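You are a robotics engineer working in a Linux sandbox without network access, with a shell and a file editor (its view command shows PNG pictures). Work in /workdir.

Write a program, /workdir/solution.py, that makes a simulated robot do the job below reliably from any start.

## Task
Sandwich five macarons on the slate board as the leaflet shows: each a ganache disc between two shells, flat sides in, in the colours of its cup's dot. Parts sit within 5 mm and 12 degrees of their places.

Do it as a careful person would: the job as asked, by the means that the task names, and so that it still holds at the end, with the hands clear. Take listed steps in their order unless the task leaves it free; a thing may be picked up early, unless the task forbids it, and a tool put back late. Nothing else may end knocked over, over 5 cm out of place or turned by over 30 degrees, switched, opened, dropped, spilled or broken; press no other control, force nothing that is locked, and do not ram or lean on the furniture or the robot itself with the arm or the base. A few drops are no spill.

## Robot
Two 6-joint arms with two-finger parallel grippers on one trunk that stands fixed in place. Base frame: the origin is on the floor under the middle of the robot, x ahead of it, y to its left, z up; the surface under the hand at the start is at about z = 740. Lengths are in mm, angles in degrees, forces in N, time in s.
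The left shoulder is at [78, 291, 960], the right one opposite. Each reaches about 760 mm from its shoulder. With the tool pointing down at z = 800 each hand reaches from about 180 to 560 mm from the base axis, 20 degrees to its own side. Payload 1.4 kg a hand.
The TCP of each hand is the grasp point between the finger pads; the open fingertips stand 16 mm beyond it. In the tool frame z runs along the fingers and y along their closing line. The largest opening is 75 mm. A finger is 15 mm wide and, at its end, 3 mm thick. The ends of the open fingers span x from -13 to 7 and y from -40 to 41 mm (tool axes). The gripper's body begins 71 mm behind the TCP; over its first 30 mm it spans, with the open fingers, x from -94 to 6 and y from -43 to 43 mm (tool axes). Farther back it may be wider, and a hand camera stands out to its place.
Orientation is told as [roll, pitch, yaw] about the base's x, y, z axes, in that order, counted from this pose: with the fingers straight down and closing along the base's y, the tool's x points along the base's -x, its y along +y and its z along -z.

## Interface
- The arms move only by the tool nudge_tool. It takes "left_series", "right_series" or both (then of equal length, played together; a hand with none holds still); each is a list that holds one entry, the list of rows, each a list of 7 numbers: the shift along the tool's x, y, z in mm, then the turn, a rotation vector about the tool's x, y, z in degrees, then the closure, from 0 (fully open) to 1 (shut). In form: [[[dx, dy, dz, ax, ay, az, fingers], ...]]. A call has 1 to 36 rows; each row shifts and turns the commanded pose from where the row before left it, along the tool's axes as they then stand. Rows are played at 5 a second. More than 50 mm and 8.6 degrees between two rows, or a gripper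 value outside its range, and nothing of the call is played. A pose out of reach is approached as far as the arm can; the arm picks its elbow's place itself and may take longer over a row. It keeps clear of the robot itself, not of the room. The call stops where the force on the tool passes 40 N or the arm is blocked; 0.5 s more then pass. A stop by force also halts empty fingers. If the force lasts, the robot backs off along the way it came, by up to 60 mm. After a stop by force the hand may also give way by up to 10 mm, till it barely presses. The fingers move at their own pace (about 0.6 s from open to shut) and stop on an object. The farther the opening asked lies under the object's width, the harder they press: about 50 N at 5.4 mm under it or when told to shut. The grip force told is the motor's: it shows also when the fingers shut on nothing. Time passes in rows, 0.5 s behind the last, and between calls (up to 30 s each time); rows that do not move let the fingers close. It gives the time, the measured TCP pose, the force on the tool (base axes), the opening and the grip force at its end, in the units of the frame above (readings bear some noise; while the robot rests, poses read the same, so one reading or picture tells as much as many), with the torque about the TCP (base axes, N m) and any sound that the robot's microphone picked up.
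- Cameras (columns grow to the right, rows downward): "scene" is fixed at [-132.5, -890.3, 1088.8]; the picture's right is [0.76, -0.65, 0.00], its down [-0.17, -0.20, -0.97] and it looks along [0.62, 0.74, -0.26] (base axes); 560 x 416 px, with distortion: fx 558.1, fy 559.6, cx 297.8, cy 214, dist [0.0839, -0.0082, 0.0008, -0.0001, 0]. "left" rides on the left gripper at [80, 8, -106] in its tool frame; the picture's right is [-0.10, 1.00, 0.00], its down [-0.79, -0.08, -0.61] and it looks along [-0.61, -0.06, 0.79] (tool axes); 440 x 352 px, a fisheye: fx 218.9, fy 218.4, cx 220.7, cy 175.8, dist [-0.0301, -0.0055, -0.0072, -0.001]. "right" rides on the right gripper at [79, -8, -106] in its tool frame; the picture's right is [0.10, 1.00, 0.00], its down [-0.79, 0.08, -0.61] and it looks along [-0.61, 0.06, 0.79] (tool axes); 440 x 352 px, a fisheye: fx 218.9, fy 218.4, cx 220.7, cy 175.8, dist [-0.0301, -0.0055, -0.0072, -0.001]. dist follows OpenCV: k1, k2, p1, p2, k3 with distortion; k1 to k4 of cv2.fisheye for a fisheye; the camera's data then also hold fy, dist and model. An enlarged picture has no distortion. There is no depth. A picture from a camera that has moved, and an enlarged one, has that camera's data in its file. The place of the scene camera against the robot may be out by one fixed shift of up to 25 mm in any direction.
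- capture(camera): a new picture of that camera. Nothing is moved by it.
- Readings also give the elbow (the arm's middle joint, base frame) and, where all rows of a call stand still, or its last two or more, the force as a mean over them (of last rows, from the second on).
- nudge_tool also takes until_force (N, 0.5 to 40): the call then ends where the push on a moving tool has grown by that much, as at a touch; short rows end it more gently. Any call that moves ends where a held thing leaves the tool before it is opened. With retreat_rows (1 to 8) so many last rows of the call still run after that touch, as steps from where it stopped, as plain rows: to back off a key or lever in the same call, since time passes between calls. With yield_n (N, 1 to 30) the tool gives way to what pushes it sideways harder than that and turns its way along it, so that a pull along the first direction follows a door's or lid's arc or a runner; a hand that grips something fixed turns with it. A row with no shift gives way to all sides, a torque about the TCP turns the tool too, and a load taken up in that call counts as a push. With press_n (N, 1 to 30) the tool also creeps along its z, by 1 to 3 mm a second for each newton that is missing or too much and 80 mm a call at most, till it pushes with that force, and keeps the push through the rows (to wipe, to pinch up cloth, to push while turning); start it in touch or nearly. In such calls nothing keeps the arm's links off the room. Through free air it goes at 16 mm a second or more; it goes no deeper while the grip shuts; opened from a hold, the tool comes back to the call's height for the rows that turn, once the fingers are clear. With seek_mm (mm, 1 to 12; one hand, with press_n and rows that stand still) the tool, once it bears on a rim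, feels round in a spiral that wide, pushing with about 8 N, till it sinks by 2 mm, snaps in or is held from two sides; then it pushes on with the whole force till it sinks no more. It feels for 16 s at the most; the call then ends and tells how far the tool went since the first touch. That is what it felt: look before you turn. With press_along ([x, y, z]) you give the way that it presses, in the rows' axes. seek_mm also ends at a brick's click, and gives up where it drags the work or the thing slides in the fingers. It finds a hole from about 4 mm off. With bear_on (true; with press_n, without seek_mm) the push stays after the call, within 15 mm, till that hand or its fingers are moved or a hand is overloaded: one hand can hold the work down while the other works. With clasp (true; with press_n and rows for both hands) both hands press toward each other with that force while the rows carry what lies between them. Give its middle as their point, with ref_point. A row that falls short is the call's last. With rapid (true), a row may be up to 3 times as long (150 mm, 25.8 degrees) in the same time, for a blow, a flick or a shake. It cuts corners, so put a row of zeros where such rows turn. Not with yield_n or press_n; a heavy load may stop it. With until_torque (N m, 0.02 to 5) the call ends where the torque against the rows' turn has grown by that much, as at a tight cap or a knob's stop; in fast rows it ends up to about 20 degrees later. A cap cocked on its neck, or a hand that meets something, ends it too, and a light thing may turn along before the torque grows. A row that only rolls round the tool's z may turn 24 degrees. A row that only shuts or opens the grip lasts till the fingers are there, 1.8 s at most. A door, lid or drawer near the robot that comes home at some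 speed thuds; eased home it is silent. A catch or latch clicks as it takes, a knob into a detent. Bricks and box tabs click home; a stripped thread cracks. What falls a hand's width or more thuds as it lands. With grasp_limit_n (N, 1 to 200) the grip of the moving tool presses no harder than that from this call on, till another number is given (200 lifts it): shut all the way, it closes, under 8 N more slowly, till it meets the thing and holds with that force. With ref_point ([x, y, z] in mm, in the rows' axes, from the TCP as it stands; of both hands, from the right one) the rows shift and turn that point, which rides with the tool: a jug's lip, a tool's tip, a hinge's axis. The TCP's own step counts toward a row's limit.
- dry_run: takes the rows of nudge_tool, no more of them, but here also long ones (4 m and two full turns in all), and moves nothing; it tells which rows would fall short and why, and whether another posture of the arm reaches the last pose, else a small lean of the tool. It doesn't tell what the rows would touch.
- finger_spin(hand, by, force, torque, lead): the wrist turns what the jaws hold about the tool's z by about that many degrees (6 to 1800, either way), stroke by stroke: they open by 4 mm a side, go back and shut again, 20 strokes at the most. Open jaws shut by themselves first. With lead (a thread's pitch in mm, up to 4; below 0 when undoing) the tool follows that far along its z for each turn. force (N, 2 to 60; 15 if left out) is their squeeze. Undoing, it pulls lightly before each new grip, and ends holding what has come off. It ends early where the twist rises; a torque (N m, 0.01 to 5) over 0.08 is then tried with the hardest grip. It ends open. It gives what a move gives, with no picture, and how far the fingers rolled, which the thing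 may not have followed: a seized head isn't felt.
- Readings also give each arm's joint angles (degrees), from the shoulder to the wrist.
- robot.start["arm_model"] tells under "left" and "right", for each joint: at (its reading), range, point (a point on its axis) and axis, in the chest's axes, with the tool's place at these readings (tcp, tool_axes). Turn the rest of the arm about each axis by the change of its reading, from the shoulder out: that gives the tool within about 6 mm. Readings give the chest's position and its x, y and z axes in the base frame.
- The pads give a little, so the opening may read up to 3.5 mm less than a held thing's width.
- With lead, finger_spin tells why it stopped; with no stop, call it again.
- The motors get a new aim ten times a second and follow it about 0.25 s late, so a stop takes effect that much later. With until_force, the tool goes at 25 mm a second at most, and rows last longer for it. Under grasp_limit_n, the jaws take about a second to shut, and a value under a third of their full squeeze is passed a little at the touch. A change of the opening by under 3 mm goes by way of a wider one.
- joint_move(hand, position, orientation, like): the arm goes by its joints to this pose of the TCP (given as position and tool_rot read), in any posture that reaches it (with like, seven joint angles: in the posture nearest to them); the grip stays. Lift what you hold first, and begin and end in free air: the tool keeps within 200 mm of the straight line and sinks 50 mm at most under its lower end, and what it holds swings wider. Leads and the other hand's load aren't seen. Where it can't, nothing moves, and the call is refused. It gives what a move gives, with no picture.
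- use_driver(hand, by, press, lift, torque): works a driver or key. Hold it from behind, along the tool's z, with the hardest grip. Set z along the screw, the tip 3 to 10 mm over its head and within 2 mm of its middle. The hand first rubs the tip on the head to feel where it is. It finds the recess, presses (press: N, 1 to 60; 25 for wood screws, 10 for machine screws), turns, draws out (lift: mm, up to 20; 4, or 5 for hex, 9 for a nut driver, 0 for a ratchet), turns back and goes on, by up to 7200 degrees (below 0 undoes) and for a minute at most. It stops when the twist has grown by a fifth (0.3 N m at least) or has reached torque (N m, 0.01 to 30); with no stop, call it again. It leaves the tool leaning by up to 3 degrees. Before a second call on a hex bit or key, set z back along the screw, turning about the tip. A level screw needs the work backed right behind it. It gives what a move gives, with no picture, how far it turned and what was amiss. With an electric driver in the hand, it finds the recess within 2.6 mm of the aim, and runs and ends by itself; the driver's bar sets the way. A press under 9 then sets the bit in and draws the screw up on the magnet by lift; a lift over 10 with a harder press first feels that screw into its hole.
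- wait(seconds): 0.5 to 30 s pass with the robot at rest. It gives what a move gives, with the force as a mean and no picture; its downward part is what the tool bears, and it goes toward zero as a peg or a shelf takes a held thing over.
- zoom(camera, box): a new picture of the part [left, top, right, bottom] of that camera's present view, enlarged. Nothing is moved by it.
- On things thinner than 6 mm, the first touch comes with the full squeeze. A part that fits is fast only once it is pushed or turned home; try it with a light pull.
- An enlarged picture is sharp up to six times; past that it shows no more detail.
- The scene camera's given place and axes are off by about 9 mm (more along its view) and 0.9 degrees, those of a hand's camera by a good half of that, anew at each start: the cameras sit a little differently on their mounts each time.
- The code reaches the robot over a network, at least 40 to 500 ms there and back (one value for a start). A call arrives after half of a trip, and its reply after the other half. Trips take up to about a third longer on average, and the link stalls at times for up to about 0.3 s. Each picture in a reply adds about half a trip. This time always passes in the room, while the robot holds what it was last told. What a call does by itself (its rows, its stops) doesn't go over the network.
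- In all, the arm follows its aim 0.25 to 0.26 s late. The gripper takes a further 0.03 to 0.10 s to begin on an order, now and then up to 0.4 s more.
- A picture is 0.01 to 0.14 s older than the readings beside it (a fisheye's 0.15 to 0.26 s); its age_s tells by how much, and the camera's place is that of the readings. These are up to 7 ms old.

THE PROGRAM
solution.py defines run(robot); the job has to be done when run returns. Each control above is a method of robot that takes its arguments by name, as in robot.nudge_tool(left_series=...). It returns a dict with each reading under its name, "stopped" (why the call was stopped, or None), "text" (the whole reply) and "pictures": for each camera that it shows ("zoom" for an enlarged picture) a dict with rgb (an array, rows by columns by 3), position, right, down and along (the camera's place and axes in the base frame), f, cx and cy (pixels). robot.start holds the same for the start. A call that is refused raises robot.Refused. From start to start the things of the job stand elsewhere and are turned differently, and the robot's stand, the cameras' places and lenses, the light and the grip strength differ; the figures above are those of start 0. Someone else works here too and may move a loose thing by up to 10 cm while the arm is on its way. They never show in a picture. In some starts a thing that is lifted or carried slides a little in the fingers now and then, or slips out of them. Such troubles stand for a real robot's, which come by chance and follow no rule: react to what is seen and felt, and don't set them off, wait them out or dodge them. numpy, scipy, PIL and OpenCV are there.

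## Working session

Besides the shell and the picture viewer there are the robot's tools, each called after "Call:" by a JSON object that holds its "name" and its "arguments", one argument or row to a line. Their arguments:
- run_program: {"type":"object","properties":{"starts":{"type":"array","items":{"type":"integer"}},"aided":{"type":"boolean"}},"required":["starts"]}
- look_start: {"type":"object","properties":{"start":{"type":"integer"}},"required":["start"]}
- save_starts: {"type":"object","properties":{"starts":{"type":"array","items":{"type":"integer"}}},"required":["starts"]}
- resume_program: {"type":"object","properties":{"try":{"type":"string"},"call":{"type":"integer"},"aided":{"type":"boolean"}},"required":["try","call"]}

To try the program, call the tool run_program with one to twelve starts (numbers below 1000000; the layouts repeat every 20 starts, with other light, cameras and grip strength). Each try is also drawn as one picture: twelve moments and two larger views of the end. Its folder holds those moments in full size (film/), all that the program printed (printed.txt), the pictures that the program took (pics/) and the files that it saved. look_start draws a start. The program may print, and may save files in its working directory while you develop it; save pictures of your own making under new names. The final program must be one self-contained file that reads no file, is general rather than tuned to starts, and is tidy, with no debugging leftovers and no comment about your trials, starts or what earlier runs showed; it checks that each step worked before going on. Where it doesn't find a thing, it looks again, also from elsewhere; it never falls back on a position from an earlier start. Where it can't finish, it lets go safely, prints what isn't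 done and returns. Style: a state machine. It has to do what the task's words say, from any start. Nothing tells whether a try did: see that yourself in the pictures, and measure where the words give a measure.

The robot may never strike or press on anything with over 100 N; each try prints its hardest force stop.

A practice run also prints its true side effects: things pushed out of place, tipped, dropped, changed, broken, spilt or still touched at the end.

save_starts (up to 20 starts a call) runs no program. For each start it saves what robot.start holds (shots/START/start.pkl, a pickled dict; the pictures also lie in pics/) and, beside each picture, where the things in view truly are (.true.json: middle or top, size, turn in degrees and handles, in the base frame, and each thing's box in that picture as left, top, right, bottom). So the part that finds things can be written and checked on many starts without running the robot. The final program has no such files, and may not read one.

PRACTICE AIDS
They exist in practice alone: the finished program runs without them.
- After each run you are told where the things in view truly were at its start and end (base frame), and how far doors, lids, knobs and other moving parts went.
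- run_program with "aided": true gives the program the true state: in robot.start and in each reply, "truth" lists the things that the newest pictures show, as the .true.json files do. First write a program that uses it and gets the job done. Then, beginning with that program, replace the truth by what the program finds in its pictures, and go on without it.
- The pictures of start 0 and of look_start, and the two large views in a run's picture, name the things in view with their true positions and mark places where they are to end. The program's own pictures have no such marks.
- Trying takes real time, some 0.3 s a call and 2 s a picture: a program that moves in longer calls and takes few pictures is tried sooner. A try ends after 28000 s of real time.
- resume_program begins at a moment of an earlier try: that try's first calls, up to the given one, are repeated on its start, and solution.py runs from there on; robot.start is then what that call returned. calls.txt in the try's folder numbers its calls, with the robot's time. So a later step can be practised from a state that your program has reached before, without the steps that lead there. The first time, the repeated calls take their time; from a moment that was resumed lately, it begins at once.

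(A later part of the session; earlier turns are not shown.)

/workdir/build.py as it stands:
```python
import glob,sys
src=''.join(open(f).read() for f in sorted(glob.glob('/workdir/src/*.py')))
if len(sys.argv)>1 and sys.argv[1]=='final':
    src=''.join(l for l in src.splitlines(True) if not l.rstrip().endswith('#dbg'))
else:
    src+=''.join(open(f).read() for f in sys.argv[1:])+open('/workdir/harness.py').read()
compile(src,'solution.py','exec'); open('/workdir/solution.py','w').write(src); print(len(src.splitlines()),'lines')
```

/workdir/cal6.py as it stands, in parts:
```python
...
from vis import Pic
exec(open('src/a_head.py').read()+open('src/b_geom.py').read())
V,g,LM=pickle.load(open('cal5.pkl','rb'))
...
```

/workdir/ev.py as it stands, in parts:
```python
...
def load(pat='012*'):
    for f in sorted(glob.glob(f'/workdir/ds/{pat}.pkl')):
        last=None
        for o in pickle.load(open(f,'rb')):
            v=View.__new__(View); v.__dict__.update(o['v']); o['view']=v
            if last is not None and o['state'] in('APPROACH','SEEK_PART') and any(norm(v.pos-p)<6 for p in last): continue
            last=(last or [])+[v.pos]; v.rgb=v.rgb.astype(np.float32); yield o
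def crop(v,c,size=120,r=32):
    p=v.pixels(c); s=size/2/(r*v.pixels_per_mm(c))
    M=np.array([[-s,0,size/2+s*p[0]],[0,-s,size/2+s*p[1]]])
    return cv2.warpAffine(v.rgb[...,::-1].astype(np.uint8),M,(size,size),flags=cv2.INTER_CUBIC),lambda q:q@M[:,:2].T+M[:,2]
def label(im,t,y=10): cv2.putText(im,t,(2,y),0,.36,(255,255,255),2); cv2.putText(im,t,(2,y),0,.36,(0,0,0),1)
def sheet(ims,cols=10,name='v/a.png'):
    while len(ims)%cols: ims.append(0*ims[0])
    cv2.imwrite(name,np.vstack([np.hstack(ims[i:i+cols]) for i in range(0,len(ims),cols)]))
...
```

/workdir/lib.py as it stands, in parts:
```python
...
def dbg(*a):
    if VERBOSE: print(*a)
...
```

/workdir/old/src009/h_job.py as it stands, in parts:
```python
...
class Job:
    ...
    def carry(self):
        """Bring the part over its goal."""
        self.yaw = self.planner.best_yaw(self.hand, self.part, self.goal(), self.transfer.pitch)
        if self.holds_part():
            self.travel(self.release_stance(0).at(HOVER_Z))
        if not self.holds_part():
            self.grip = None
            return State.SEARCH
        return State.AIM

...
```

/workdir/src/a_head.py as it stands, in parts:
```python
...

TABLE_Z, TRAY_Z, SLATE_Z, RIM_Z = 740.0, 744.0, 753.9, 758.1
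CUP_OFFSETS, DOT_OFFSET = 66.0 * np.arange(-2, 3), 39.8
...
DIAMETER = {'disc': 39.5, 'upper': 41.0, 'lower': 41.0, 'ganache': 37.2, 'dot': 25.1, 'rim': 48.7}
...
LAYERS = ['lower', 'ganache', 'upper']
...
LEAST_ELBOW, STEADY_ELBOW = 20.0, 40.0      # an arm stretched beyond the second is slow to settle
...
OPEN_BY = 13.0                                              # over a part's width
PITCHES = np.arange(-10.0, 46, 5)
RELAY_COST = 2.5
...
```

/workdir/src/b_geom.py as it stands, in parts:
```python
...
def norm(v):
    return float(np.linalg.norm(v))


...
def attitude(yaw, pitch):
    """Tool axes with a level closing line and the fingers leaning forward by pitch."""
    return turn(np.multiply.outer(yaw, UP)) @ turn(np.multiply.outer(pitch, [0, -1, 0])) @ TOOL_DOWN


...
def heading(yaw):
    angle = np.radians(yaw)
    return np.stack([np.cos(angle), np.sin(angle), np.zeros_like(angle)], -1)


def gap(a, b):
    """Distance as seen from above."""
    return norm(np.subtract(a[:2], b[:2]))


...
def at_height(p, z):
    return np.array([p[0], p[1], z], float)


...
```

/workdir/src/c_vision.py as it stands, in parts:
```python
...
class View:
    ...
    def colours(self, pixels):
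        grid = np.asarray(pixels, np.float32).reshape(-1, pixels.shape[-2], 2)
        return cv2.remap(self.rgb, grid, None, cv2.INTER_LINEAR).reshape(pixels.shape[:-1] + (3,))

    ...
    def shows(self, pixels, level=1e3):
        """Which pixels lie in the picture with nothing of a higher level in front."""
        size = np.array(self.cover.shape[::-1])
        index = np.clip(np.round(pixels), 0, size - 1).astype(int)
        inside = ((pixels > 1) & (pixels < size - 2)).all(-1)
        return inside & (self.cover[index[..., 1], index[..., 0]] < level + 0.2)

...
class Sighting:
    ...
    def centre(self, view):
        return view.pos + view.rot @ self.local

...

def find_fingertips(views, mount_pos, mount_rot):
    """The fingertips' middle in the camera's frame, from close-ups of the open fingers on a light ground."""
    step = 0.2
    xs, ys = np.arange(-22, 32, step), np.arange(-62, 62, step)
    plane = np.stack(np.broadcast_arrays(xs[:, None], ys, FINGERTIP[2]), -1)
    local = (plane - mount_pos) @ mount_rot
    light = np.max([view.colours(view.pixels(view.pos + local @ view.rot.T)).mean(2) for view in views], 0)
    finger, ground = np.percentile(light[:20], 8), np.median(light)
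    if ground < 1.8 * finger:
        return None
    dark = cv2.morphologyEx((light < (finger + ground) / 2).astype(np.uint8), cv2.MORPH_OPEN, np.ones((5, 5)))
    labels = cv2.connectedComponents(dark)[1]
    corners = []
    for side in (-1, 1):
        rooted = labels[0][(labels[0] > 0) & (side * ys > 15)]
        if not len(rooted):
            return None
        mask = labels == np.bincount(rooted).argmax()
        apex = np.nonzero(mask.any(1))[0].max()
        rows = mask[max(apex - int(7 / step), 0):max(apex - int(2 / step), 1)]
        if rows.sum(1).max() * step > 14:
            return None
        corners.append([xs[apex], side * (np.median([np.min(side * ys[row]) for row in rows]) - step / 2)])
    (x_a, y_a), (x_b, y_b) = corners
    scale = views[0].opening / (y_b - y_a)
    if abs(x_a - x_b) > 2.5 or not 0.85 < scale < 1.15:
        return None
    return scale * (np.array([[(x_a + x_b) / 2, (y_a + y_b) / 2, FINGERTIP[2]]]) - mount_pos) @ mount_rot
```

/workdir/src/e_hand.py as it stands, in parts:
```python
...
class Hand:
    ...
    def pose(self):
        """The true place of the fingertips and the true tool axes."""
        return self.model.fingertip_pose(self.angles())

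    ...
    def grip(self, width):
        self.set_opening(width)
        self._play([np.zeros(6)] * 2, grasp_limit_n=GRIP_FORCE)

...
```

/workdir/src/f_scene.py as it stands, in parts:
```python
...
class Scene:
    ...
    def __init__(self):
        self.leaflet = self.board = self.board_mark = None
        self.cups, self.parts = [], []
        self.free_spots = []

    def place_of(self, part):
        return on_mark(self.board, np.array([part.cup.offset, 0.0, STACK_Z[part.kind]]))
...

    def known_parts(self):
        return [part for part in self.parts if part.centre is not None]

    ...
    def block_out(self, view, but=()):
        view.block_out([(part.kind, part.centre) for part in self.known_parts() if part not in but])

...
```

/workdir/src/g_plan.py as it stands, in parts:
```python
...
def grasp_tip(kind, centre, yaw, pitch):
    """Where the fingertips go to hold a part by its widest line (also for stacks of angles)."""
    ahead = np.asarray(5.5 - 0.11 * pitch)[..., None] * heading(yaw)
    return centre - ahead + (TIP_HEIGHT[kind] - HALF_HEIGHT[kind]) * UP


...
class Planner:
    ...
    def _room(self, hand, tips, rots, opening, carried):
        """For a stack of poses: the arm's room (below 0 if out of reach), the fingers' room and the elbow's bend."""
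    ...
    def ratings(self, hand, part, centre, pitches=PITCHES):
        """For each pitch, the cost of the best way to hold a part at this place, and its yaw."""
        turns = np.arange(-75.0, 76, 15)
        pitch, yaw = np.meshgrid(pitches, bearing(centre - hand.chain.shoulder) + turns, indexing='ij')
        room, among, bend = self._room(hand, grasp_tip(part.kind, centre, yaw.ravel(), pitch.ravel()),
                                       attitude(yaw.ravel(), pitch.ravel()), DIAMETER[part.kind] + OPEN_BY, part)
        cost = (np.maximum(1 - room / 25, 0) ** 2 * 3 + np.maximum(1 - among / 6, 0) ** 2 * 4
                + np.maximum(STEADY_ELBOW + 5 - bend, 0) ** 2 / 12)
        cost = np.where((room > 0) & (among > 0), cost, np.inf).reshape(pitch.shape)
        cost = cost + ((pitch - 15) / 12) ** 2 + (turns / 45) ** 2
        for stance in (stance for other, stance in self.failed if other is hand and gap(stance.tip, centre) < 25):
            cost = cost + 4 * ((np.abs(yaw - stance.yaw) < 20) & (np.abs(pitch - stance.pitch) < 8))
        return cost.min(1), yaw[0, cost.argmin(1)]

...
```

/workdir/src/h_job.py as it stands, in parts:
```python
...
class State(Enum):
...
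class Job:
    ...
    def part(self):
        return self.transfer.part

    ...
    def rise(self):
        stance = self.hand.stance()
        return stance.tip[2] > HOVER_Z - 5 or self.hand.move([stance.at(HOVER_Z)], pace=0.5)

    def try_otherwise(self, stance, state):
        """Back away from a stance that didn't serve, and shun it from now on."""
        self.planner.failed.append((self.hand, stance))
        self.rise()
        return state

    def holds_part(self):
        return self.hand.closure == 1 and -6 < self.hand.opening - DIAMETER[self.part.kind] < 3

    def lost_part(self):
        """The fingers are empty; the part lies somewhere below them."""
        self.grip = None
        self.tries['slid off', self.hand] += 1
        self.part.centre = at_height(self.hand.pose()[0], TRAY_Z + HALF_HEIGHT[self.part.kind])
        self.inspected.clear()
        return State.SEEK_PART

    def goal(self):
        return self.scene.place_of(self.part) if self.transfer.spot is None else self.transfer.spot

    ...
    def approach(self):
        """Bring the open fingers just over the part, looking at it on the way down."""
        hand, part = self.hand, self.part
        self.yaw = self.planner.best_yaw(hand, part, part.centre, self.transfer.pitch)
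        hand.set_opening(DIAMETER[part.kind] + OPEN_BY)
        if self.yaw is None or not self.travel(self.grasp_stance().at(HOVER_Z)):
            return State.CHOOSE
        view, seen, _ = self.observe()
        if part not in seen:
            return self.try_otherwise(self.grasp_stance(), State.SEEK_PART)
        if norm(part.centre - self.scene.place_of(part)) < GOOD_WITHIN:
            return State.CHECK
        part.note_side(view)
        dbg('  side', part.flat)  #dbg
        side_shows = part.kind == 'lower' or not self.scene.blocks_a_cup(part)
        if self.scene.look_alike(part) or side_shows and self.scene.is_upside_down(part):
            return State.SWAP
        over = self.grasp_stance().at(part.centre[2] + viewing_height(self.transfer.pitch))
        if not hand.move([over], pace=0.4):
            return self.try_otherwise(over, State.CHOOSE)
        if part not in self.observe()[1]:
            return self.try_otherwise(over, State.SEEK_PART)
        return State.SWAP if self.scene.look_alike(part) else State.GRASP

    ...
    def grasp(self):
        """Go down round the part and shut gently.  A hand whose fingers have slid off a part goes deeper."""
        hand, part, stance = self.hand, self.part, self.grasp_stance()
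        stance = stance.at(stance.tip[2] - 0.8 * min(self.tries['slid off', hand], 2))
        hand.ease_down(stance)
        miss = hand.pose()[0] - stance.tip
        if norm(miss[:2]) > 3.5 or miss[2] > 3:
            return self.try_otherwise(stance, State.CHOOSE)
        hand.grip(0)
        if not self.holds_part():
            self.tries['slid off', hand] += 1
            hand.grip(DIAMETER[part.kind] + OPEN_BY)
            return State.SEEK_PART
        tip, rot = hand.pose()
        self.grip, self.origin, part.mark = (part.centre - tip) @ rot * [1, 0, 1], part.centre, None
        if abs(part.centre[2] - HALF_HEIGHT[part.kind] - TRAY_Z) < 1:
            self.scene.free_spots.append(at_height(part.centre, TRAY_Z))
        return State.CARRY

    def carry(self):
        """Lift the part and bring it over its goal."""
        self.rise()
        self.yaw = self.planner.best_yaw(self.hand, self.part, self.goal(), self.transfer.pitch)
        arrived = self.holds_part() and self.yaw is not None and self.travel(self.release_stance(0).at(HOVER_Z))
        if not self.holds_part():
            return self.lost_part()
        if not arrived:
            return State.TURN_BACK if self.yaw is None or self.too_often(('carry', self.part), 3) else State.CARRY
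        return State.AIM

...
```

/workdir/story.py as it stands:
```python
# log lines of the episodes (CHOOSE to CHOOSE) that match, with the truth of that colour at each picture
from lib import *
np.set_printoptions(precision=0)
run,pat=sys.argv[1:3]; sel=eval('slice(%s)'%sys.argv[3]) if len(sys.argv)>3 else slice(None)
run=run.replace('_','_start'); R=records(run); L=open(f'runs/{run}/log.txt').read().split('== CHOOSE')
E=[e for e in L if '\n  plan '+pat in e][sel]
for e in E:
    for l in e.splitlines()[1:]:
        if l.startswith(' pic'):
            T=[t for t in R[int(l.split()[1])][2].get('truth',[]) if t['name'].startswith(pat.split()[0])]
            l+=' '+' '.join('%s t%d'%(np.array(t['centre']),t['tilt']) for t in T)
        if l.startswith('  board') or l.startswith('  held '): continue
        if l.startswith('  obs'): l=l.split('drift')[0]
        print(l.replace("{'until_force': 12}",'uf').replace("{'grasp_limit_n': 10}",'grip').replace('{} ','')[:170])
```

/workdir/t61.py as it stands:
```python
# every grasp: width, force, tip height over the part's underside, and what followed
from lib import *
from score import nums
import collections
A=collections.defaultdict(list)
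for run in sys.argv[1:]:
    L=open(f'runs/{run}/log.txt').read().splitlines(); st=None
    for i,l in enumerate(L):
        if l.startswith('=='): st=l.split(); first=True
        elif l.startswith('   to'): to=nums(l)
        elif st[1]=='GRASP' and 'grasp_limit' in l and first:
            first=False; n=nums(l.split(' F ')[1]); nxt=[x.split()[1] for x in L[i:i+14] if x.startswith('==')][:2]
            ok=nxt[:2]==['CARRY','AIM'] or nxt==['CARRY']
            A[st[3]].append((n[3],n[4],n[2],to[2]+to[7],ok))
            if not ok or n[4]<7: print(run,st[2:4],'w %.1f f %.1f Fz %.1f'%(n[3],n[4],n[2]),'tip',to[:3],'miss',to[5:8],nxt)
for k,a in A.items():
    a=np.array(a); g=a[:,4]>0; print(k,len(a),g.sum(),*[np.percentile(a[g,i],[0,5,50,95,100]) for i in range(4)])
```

Call:
{"name": "run_program", "arguments": {
  "starts": [104],
  "aided": true
}}

```text
start 104: the program ran to its end; ended at 555 s after 402 calls; force stops 0; side effects: none; picture: runs/022_start104/film.png
truly, at the start (base frame, mm): slate board middle [379.0, -137.0, 749.0], turned -83.0 degrees; green shell middle [494.0, 132.0, 749.0], turned 90.0 degrees; chocolate ganache disc middle [405.0, -545.0, 748.0], turned -82.0 degrees; green shell middle [492.0, 217.0, 749.0], turned 25.0 degrees; yellow shell middle [293.0, 132.0, 749.0], turned 90.0 degrees; mango ganache disc middle [329.0, -489.0, 748.0], turned -82.0 degrees; yellow shell middle [293.0, 200.0, 749.0], turned -90.0 degrees; purple shell middle [427.0, 132.0, 749.0], turned 90.0 degrees; vanilla ganache disc middle [339.0, -554.0, 748.0], turned -82.0 degrees; purple shell middle [427.0, 200.0, 749.0], turned -90.0 degrees; brown shell middle [561.0, 132.0, 749.0], turned 90.0 degrees; caramel ganache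 disc middle [462.0, -470.0, 748.0], turned -82.0 degrees; brown shell middle [561.0, 200.0, 749.0], turned -90.0 degrees; blue shell middle [360.0, 132.0, 749.0], turned 90.0 degrees; raspberry ganache disc middle [396.0, -479.0, 748.0], turned -82.0 degrees; blue shell middle [360.0, 200.0, 749.0], turned -90.0 degrees
truly, at the end (base frame, mm): slate board middle [379.0, -137.0, 749.0], turned -83.0 degrees; green shell middle [375.0, -5.0, 759.0], turned 97.0 degrees; chocolate ganache disc middle [375.0, -5.0, 768.0], turned -3.0 degrees; green shell middle [375.0, -4.0, 778.0], turned -7.0 degrees; yellow shell middle [383.0, -70.0, 759.0], turned 64.0 degrees; mango ganache disc middle [383.0, -71.0, 768.0], turned -10.0 degrees; yellow shell middle [383.0, -70.0, 778.0], turned -93.0 degrees; purple shell middle [392.0, -135.0, 759.0], turned 60.0 degrees; vanilla ganache disc middle [393.0, -137.0, 768.0], turned -12.0 degrees; purple shell middle [392.0, -136.0, 778.0], turned -127.0 degrees; brown shell middle [400.0, -201.0, 759.0], turned 24.0 degrees; caramel ganache disc middle [401.0, -201.0, 768.0], turned -42.0 degrees; brown shell middle [401.0, -201.0, 778.0], turned -162.0 degrees; blue shell middle [409.0, -267.0, 759.0], turned 39.0 degrees; raspberry ganache disc middle [411.0, -267.0, 768.0], turned -48.0 degrees; blue shell middle [409.0, -266.0, 778.0], turned -144.0 degrees
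```

```bash
cd /workdir && python3 story.py 022_104 "green upper" 0,2 | cut -c1-150 | head -50;  python3 story.py 020_24 "green upper" 0,2 | cut -c1-150 | head -36; python3 t61.py 022_start104
```

```text
  plan green upper shell left 15.0 None 0.0
 move r 10 t 372.8 F [0.0, 0.5, 0.2] w 74.5 0.0  
   to [ 265. -443.  965.] -35 0 miss [ 1.   0.4 -1.5]
== APPROACH green upper shell
 move l 16 t 377.1 F [0.6, -0.3, 0.4] w 53.7 0.0  
   to [496.9 204.1 805. ] -12 15 miss [ 0.7 -0.2  1. ]
 pic 275 zoom left [375.  -5. 759.] t180 [492. 217. 749.] t0
  obs ['greu -0.7', 'puru -0.4', 'brou -0.1'] 3 
  side -1.0
 move l 5 t 379.1 F [-0.5, 0.2, 1.0] w 53.7 0.0  
   to [494.2 205.7 759.1] -12 15 miss [0.8 0.2 1. ]
 pic 277 zoom left [375.  -5. 759.] t180 [492. 217. 749.] t0
  obs ['greu -1.0', 'puru -0.4', 'brou -0.1'] 3 
== GRASP green upper shell
 move l 3 uf t 380.7 F [-0.7, -0.7, 0.0] w 53.7 0.0  
   to [494.2 205.7 751.2] -12 15 miss [-0.6  0.5 -1.1]
 move l 2 uf t 381.9 F [-0.8, -0.6, 8.7] w 53.7 0.0  
   to [494.2 205.7 748.2] -12 15 miss [-1.1 -0.   1.1]
 move l 2 grip t 383.9 F [-1.5, -0.5, 0.7] w 39.4 14.2  
== CARRY green upper shell
 move l 5 t 385.6 F [0.9, -0.2, -0.4] w 39.4 13.8  
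   to [496.  205.5 805. ] -13 15 miss [-1.6 -0.6 -0.5]
 move l 9 t 388.1 F [-1.3, 1.6, 0.3] w 39.4 14.2  
   to [373.4 -12.9 805. ] -45 15 miss [ 0.7 -0.4  2. ]
== AIM green upper shell
 pic 283 zoom left [375.  -5. 759.] t180 [375.  -6. 809.] t0
  obs [] 11 
  below [ 0.3 -0.9  0. ] ('TRUE', (array([-1.3, -0.7, -0.4]), 0))
== CLOSE_IN green upper shell
 move l 3 t 389.7 F [0.3, 0.4, 1.5] w 39.4 14.4  
   to [373.  -11.5 785.6] -45 15 miss [-0.8  0.   0.1]
 pic 285 zoom left [375.  -5. 759.] t180 [374.  -5. 788.] t0
  obs [] 6 
== SET_DOWN green upper shell
 move l 2 uf t 391.1 F [-0.3, -0.5, 0.6] w 39.4 13.8  
   to [373.1 -11.5 779.6] -45 15 miss [-0.   0.2 -0.4]
 move l 2 uf t 392.2 F [-1.0, 1.0, 1.4] w 39.4 14.3  
   to [373.1 -11.5 776.6] -45 15 miss [-0.4  0.4 -0.4]
 pic 288 zoom left [375.  -5. 759.] t180 [375.  -4. 778.] t0
  obs [] 7 
  rests [0.1 0.4 0.6] by grip [0.1 0.4 0.6] ('TRUE', (array([-1.3,  0.3,  0.4]), 0))
== RELEASE green upper shell
 move l 2 grip t 393.8 F [0.8, -1.0, 0.1] w 50.3 0.0  
 move l 4 t 395.2 F [1.4, -0.8, -1.0] w 50.3 0.0  
   to [373.9 -10.6 805. ] -45 15 miss [ 0.5 -0.4  1.7]
== CHECK green upper shell
 pic 291 zoom left [375.  -5. 759.] t180 [375.  -4. 778.] t0
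  obs ['greu -1.0'] 8 
  check [0.5 0.9 0.1] -1.0 ('TRUE', (array([-1.3,  0.3,  0.4]), 0))
  plan green upper shell left 15.0 None 0.0
 move r 10 t 435.6 F [-1.8, 0.8, -1.1] w 74.8 0.1  
   to [ 265. -443.  965.] -35 0 miss [-1.1 -0.9 -0.1]
== APPROACH green upper shell
 move l 16 t 439.5 F [-3.1, 0.3, 0.6] w 54.0 0.0  
   to [495.3 204.9 805. ] -12 15 miss [ 1.   1.3 -2.8]
 pic 284 zoom left [374.  -4. 759.] t180 [492. 217. 749.] t0
  obs ['greu -1.0', 'brou -0.4'] 2 
  side -1.0
 move l 5 t 441.6 F [-1.7, 0.2, -0.1] w 54.0 0.1  
   to [494.8 205.6 759.2] -12 15 miss [-1.6  0.7 -0.1]
 pic 286 zoom left [374.  -4. 759.] t180 [492. 217. 749.] t0
  obs ['greu -1.0', 'puru -0.6', 'brou -0.4'] 3 
== GRASP green upper shell
 move l 3 uf t 443.2 F [-2.8, 1.1, 1.6] w 54.0 0.1  
   to [494.7 205.6 750.4] -12 15 miss [ 0.6 -0.  -0.1]
 move l 2 uf t 444.3 F [0.5, -0.3, 9.7] w 54.0 0.0  
   to [494.7 205.6 747.4] -12 15 miss [0.6 0.3 2.4]
 move l 5 t 446.0 F [0.6, 0.4, -0.8] w 54.0 0.0  
   to [495.2 205.9 805. ] -12 15 miss [-0.9  0.2 -3.6]
  plan green upper shell left 15.0 None 0.4444444444444444
== APPROACH green upper shell
 move l 7 t 449.1 F [-1.4, 0.6, -0.7] w 54.0 0.1  
   to [495.6 207.4 805. ] -42 15 miss [ 0.7 -0.5  1.4]
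 pic 291 zoom left [374.  -4. 759.] t180 [492. 217. 749.] t0
  obs ['greu -1.0', 'puru -0.6', 'brou -0.4'] 3 
  side -1.0
 move l 5 t 451.1 F [-0.6, -0.6, 1.3] w 54.0 0.0  
   to [495.6 207.5 759.3] -42 15 miss [ 0.4 -0.1 -0.8]
 pic 293 zoom left [374.  -4. 759.] t180 [492. 217. 749.] t0
  obs ['greu -1.0', 'puru -0.6', 'brou -0.4'] 3 
== GRASP green upper shell
 move l 3 uf t 452.8 F [-1.5, 0.4, -0.3] w 54.0 0.1  
   to [495.7 207.6 750.6] -42 15 miss [-0.5  0.3 -0.9]
 move l 2 uf t 453.9 F [0.9, -0.3, 0.5] w 54.0 0.1  
   to [495.7 207.6 747.6] -42 15 miss [1.2 0.4 1.6]
lower 6 6 [39.4 39.4 39.8 39.8 39.8] [ 8.6  9.1 10.8 13.8 14.2] [0.1 0.1 0.4 0.8 0.9] [749.  749.  749.5 750.1 750.3]
ganache 5 5 [36.7 36.7 37.1 37.1 37.1] [ 8.1  8.9 12.4 13.6 13.8] [0.9 1.  2.1 4.2 4.6] [747.2 747.2 747.7 748.3 748.4]
upper 6 6 [38.8 38.8 39.2 39.7 39.8] [ 7.1  7.2 12.  14.7 14.8] [-0.1 -0.1  0.6  2.6  2.9] [746.3 746.4 747.2 749.  749.3]
```

```bash
cd /workdir && python3 ds2.py 022_start104 && cat > t69.py <<'EOF'
from ev import *
def ledge_scores(view,centre,far=48):
    angles=np.arange(0,360,5.0); across,along=np.arange(20,far,1.5),np.arange(-30,31,3.0)
    points=(at_height(centre,748)+heading(angles)[:,None,None]*across[:,None,None]+heading(angles+90)[:,None,None]*along[:,None])
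    pixels=view.pixels(points); light=np.log(view.colours(pixels).mean(-1)+10); shown=view.shows(pixels,700)
    both=shown[:,:-2]&shown[:,2:]; step=(light[:,:-2]-light[:,2:])*both
    sc=np.sort(np.abs(step),-1)[...,-9]
    i,j=np.unravel_index(sc.argmax(),sc.shape); return sc[i,j],angles[i],across[j+1],np.sign(step[i,j].sum())
A=[];ims=[]
for pat in('018*','020*','022*','016*'):
  for o in load(pat):
    v=o['view']; tip=o['pose'][0]
    if o['state']!='APPROACH' or tip[2]<795: continue
    T=[t for t in o['T'] if t[1]==o['target'][0] and t[0] in LAYERS and gap(t[2],tip)<20 and t[2][2]<753]
    if not T: continue
    k,n,c,_=T[0]; v.block_out([(k,c) for k,_,c,_ in o['T'] if k in LAYERS])
    s,a,d,sg=ledge_scores(v,c); A.append((s,d,k=='ganache',sg))
    if s>float(sys.argv[1]) and s<float(sys.argv[2]):
        im,f=crop(v,c,160,55); p=f(v.pixels(at_height(c,748)+heading(a)*d+heading(a+90)*np.array([[-30],[30]]))).astype(int)
        cv2.line(im,tuple(map(int,p[0])),tuple(map(int,p[1])),(255,0,255),1); label(im,'%s:%d %.2f d%d %+d'%(o['run'][9:],o['n'],s,d,sg)); ims.append(im)
A=np.array(A)
for g in(0,1): print(g,np.histogram(A[A[:,2]==g,0],np.r_[0:.61:.05,2])[0])
print(len(ims)); sheet(ims[::len(ims)//48+1],8)
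EOF
python3 t69.py 0.15 3
```

```text
022_start104 115
0 [ 0  3  3 10 33 52 41  6 13 22 24 27 78]
1 [ 0  1  0  0  1  1  1  4  6 14 12 18 96]
459
```

View /workdir/v/a.png

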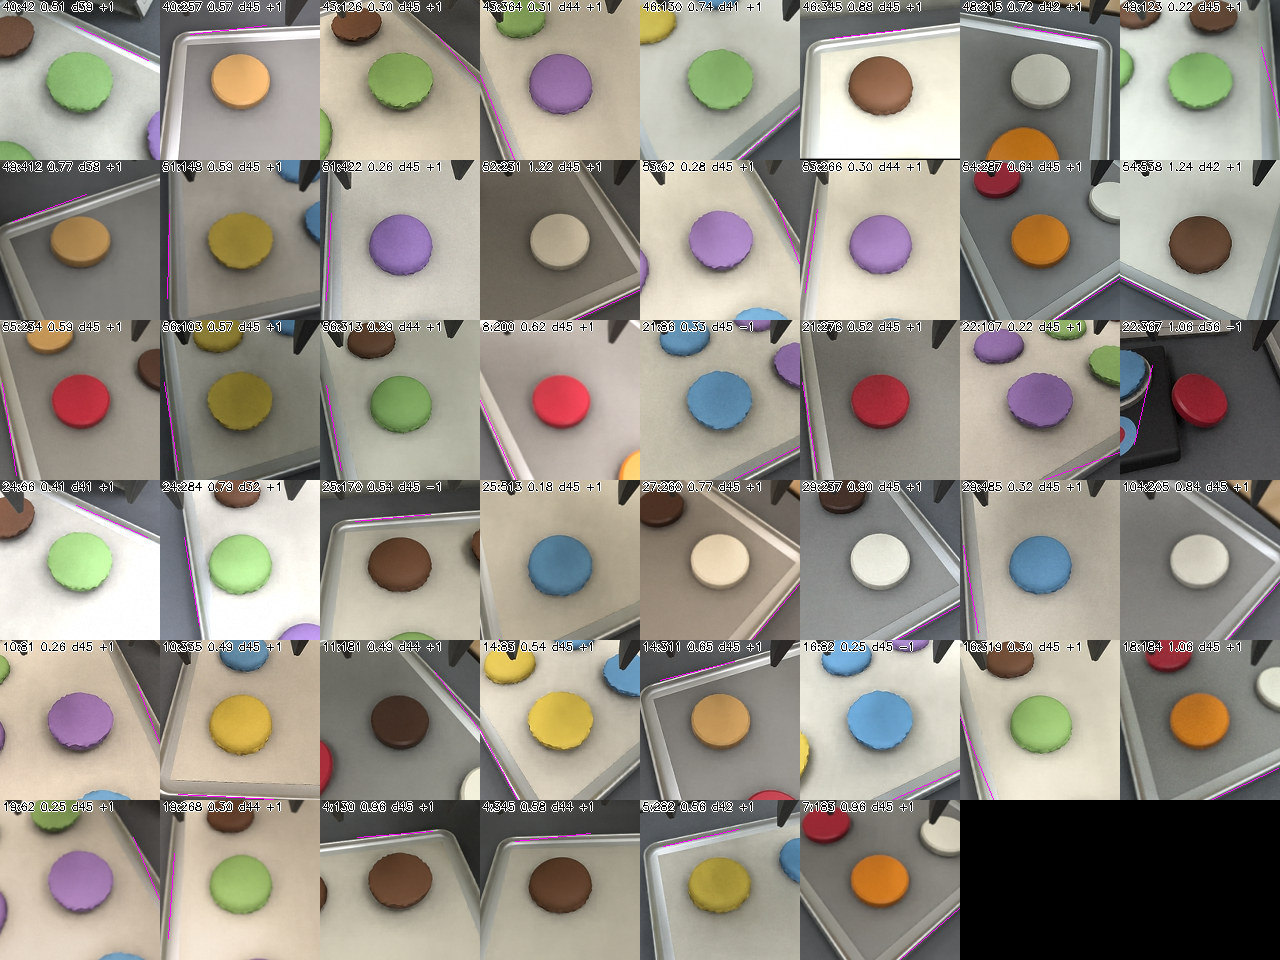

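```bash
cd /workdir && python3 - <<'EOF'
def sub(f,a,b):
    s=open(f).read(); assert s.count(a)==1,(f,a,s.count(a)); open(f,'w').write(s.replace(a,b))
F='src/f_scene.py'; G='src/g_plan.py'; J='src/h_job.py'; V='src/c_vision.py'; H='src/a_head.py'
sub(H,'TABLE_Z, TRAY_Z, SLATE_Z, RIM_Z = 740.0, 744.0, 753.9, 758.1','TABLE_Z, TRAY_Z, LEDGE_Z, SLATE_Z, RIM_Z = 740.0, 744.0, 748.5, 753.9, 758.1')
sub(H,'''PITCHES = np''','''LEDGE_ROOM = 12.0                                           # between a finger and a tray's outer edge
PITCHES = np''')
sub(V,'''def find_fingertips(''','''def find_ledges(view, centre, reach):
    """Points on a tray's raised edge within reach of a place: a straight line beyond which it stays darker."""
    angles, across, along = np.arange(0, 360, 5.0), np.arange(20, reach + 8, 1.0), np.arange(-30, 31, 3.0)
    points = (at_height(centre, LEDGE_Z) + heading(angles)[:, None, None] * across[:, None, None]
              + heading(angles + 90)[:, None, None] * along[:, None])
    pixels = view.pixels(points)
    light = np.where(view.shows(pixels, level=0), np.log(view.colours(pixels).mean(-1) + 10), np.nan)
    steps = light[:, :-8] - np.max([light[:, k:k - 9] for k in range(2, 9)] and [light[:, k:len(across) - 8 + k] for k in range(2, 9)], 0)
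    falls = steps > 0.35
    return points[:, :-8][falls & (falls.sum(-1, keepdims=True) >= 9)]


def find_fingertips(''')
sub(V,'''    steps = light[:, :-8] - np.max([light[:, k:k - 9] for k in range(2, 9)] and [light[:, k:len(across) - 8 + k] for k in range(2, 9)], 0)
    falls = steps > 0.35
''','''    falls = (light - np.max([np.roll(light, -k, 1) for k in range(2, 9)], 0))[:, :-8] > 0.35
''')
sub(F,'''        self.free_spots = []
''','''        self.free_spots = []
        self.ledges = np.zeros((0, 3))      # points on the trays' edges, where these run close to a part
''')
sub(F,'''    def known_parts(self):''','''    def ledge_distance(self, points):
        return np.linalg.norm((points[..., None, :] - self.ledges)[..., :2], axis=-1).min(-1, initial=np.inf)

    def note_ledges(self, view, part):
        """Remember a tray's edge that may be in the fingers' way; gives whether it is nearer than was known."""
        known = self.ledge_distance(part.centre)
        if part.centre[2] < SLATE_Z:
            reach = (DIAMETER[part.kind] + OPEN_BY) / 2 + LEDGE_ROOM
            self.ledges = np.vstack([self.ledges, find_ledges(view, part.centre, reach)])
        return self.ledge_distance(part.centre) < known - 3

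    def known_parts(self):''')
sub(G,'''        room, among, bend = self._room(hand, grasp_tip(part.kind, centre, yaw.ravel(), pitch.ravel()),
                                       attitude(yaw.ravel(), pitch.ravel()), DIAMETER[part.kind] + OPEN_BY, part)
        cost = (np.maximum(1 - room / 25, 0) ** 2 * 3 + np.maximum(1 - among / 6, 0) ** 2 * 4
                + np.maximum(STEADY_ELBOW + 5 - bend, 0) ** 2 / 12)
''','''        tips, rots = grasp_tip(part.kind, centre, yaw.ravel(), pitch.ravel()), attitude(yaw.ravel(), pitch.ravel())
        opening = DIAMETER[part.kind] + OPEN_BY
        room, among, bend = self._room(hand, tips, rots, opening, part)
        ledge = self.scene.ledge_distance(np.array([tips + rots @ [-5, way * opening / 2, 0] for way in (1, -1)])).min(0)
        cost = (np.maximum(1 - room / 25, 0) ** 2 * 3 + np.maximum(1 - among / 6, 0) ** 2 * 4
                + np.clip((LEDGE_ROOM - ledge) / 4, 0, 1) * 6 + np.maximum(STEADY_ELBOW + 5 - bend, 0) ** 2 / 12)
''')
sub(J,'''            return State.SWAP
        over = ''','''            return State.SWAP
        if self.scene.note_ledges(view, part):
            dbg('  ledge', self.scene.ledge_distance(part.centre))  #dbg
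            return State.CHOOSE
        over = ''')
sub(J,'''        self.tries['slid off', self.hand] += 1
        self.part.centre''','''        self.part.centre''')
sub(J,'''        hand.grip(0)
        if not self.holds_part():
            self.tries['slid off', hand] += 1
            hand.grip(DIAMETER[part.kind] + OPEN_BY)
            return State.SEEK_PART
        tip, rot = hand.pose()
''','''        hand.grip(0)
        tip, rot = hand.pose()
        if self.holds_part():
            self.rise()
        if not self.holds_part():
            self.tries['slid off', hand] += 1
            hand.grip(DIAMETER[part.kind] + OPEN_BY)
            return self.try_otherwise(stance, State.SEEK_PART)
''')
sub(J,'''"""Go down round the part and shut gently.  A hand whose fingers have slid off a part goes deeper."""''','''"""Go down round the part, shut gently and lift it.  A hand whose fingers have slid off goes deeper."""''')
sub(J,'''        """Lift the part and bring it over its goal."""
        self.rise()
''','''        """Bring the part over its goal."""
        self.rise()
''')
EOF
cat > t69.py <<'EOF'
from ev import *
A=[];ims=[]
for pat in('018*','020*','022*','016*','015*','012*'):
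  for o in load(pat):
    v=o['view']; tip=o['pose'][0]
    if o['state']!='APPROACH' or tip[2]<795: continue
    T=[t for t in o['T'] if t[1]==o['target'][0] and t[0] in LAYERS and gap(t[2],tip)<20 and t[2][2]<753]
    if not T: continue
    k,n,c,_=T[0]; v.block_out([(k,c) for k,_,c,_ in o['T'] if k in LAYERS])
    P=find_ledges(v,c,(DIAMETER[k]+OPEN_BY)/2+LEDGE_ROOM+float(sys.argv[1])); A.append(len(P))
    if len(P):
        im,f=crop(v,c,160,55)
        for p in f(v.pixels(P)).astype(int): cv2.circle(im,tuple(map(int,p)),0,(255,0,255),1)
        label(im,'%s:%d n%d d%.0f'%(o['run'][9:],o['n'],len(P),min(gap(p,c) for p in P))); ims.append(im)
A=np.array(A); print(len(A),(A>0).sum()); sheet(ims[::len(ims)//48+1],8)
EOF
python3 t69.py 0
```

```text
669 46
```

View /workdir/v/a.png

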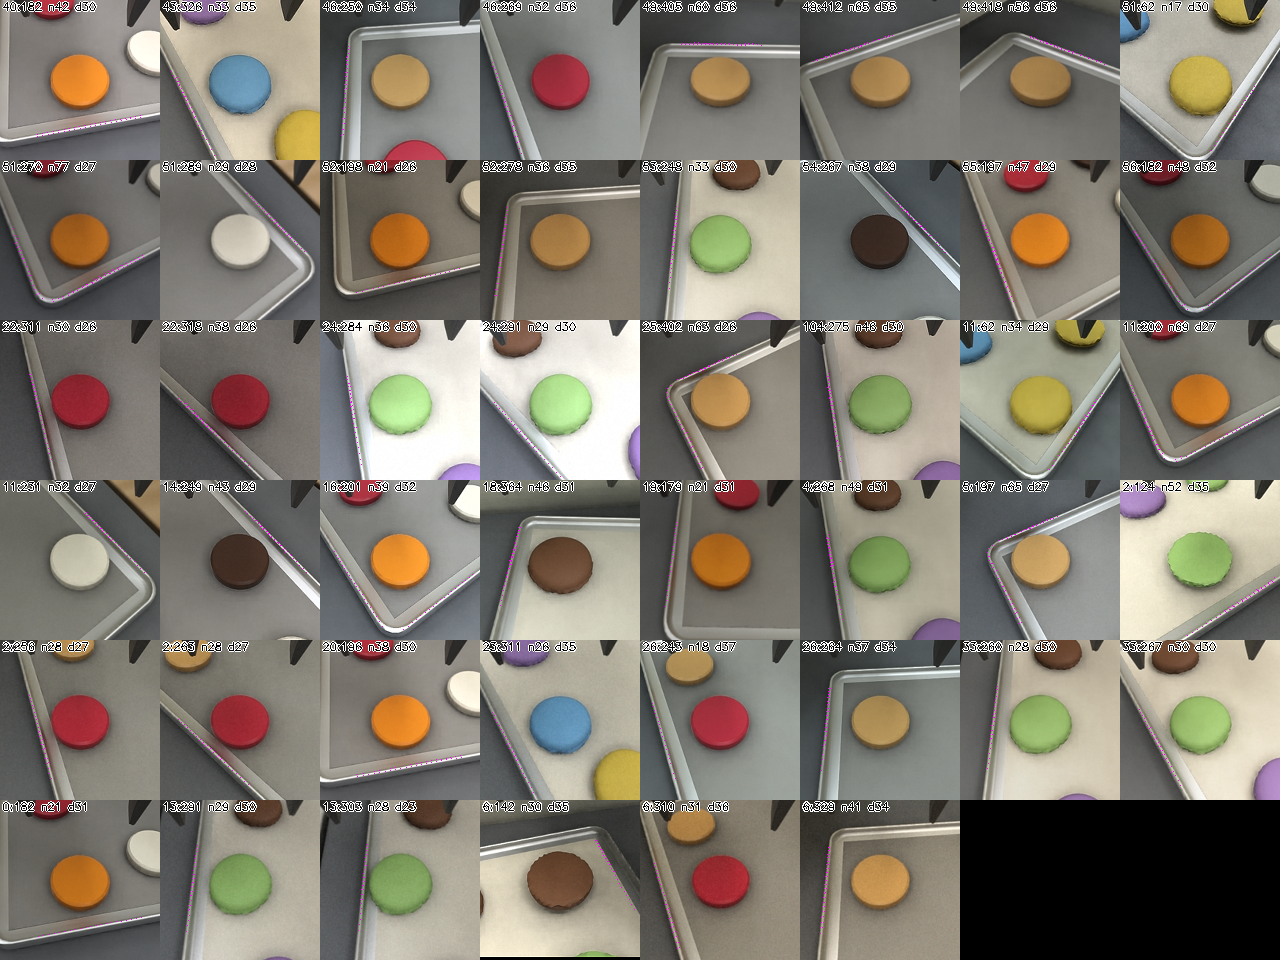

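```bash
cd /workdir && python3 - <<'EOF'
def sub(f,a,b):
    s=open(f).read(); assert s.count(a)==1,(f,a,s.count(a)); open(f,'w').write(s.replace(a,b))
G='src/g_plan.py'
sub(G,'np.clip((LEDGE_ROOM - ledge) / 4, 0, 1) * 6','np.maximum(LEDGE_ROOM - ledge, 0)')
sub(G,'''        ledge = self.scene.ledge_distance(np.array([tips + rots @ [-5, way * opening / 2, 0] for way in (1, -1)])).min(0)
''','''        ledge = np.minimum(*(self.scene.ledge_distance(tips + rots @ [-5, way * opening / 2, 0]) for way in (1, -1)))
''')
EOF
python3 build.py
```

```text
1930 lines
```

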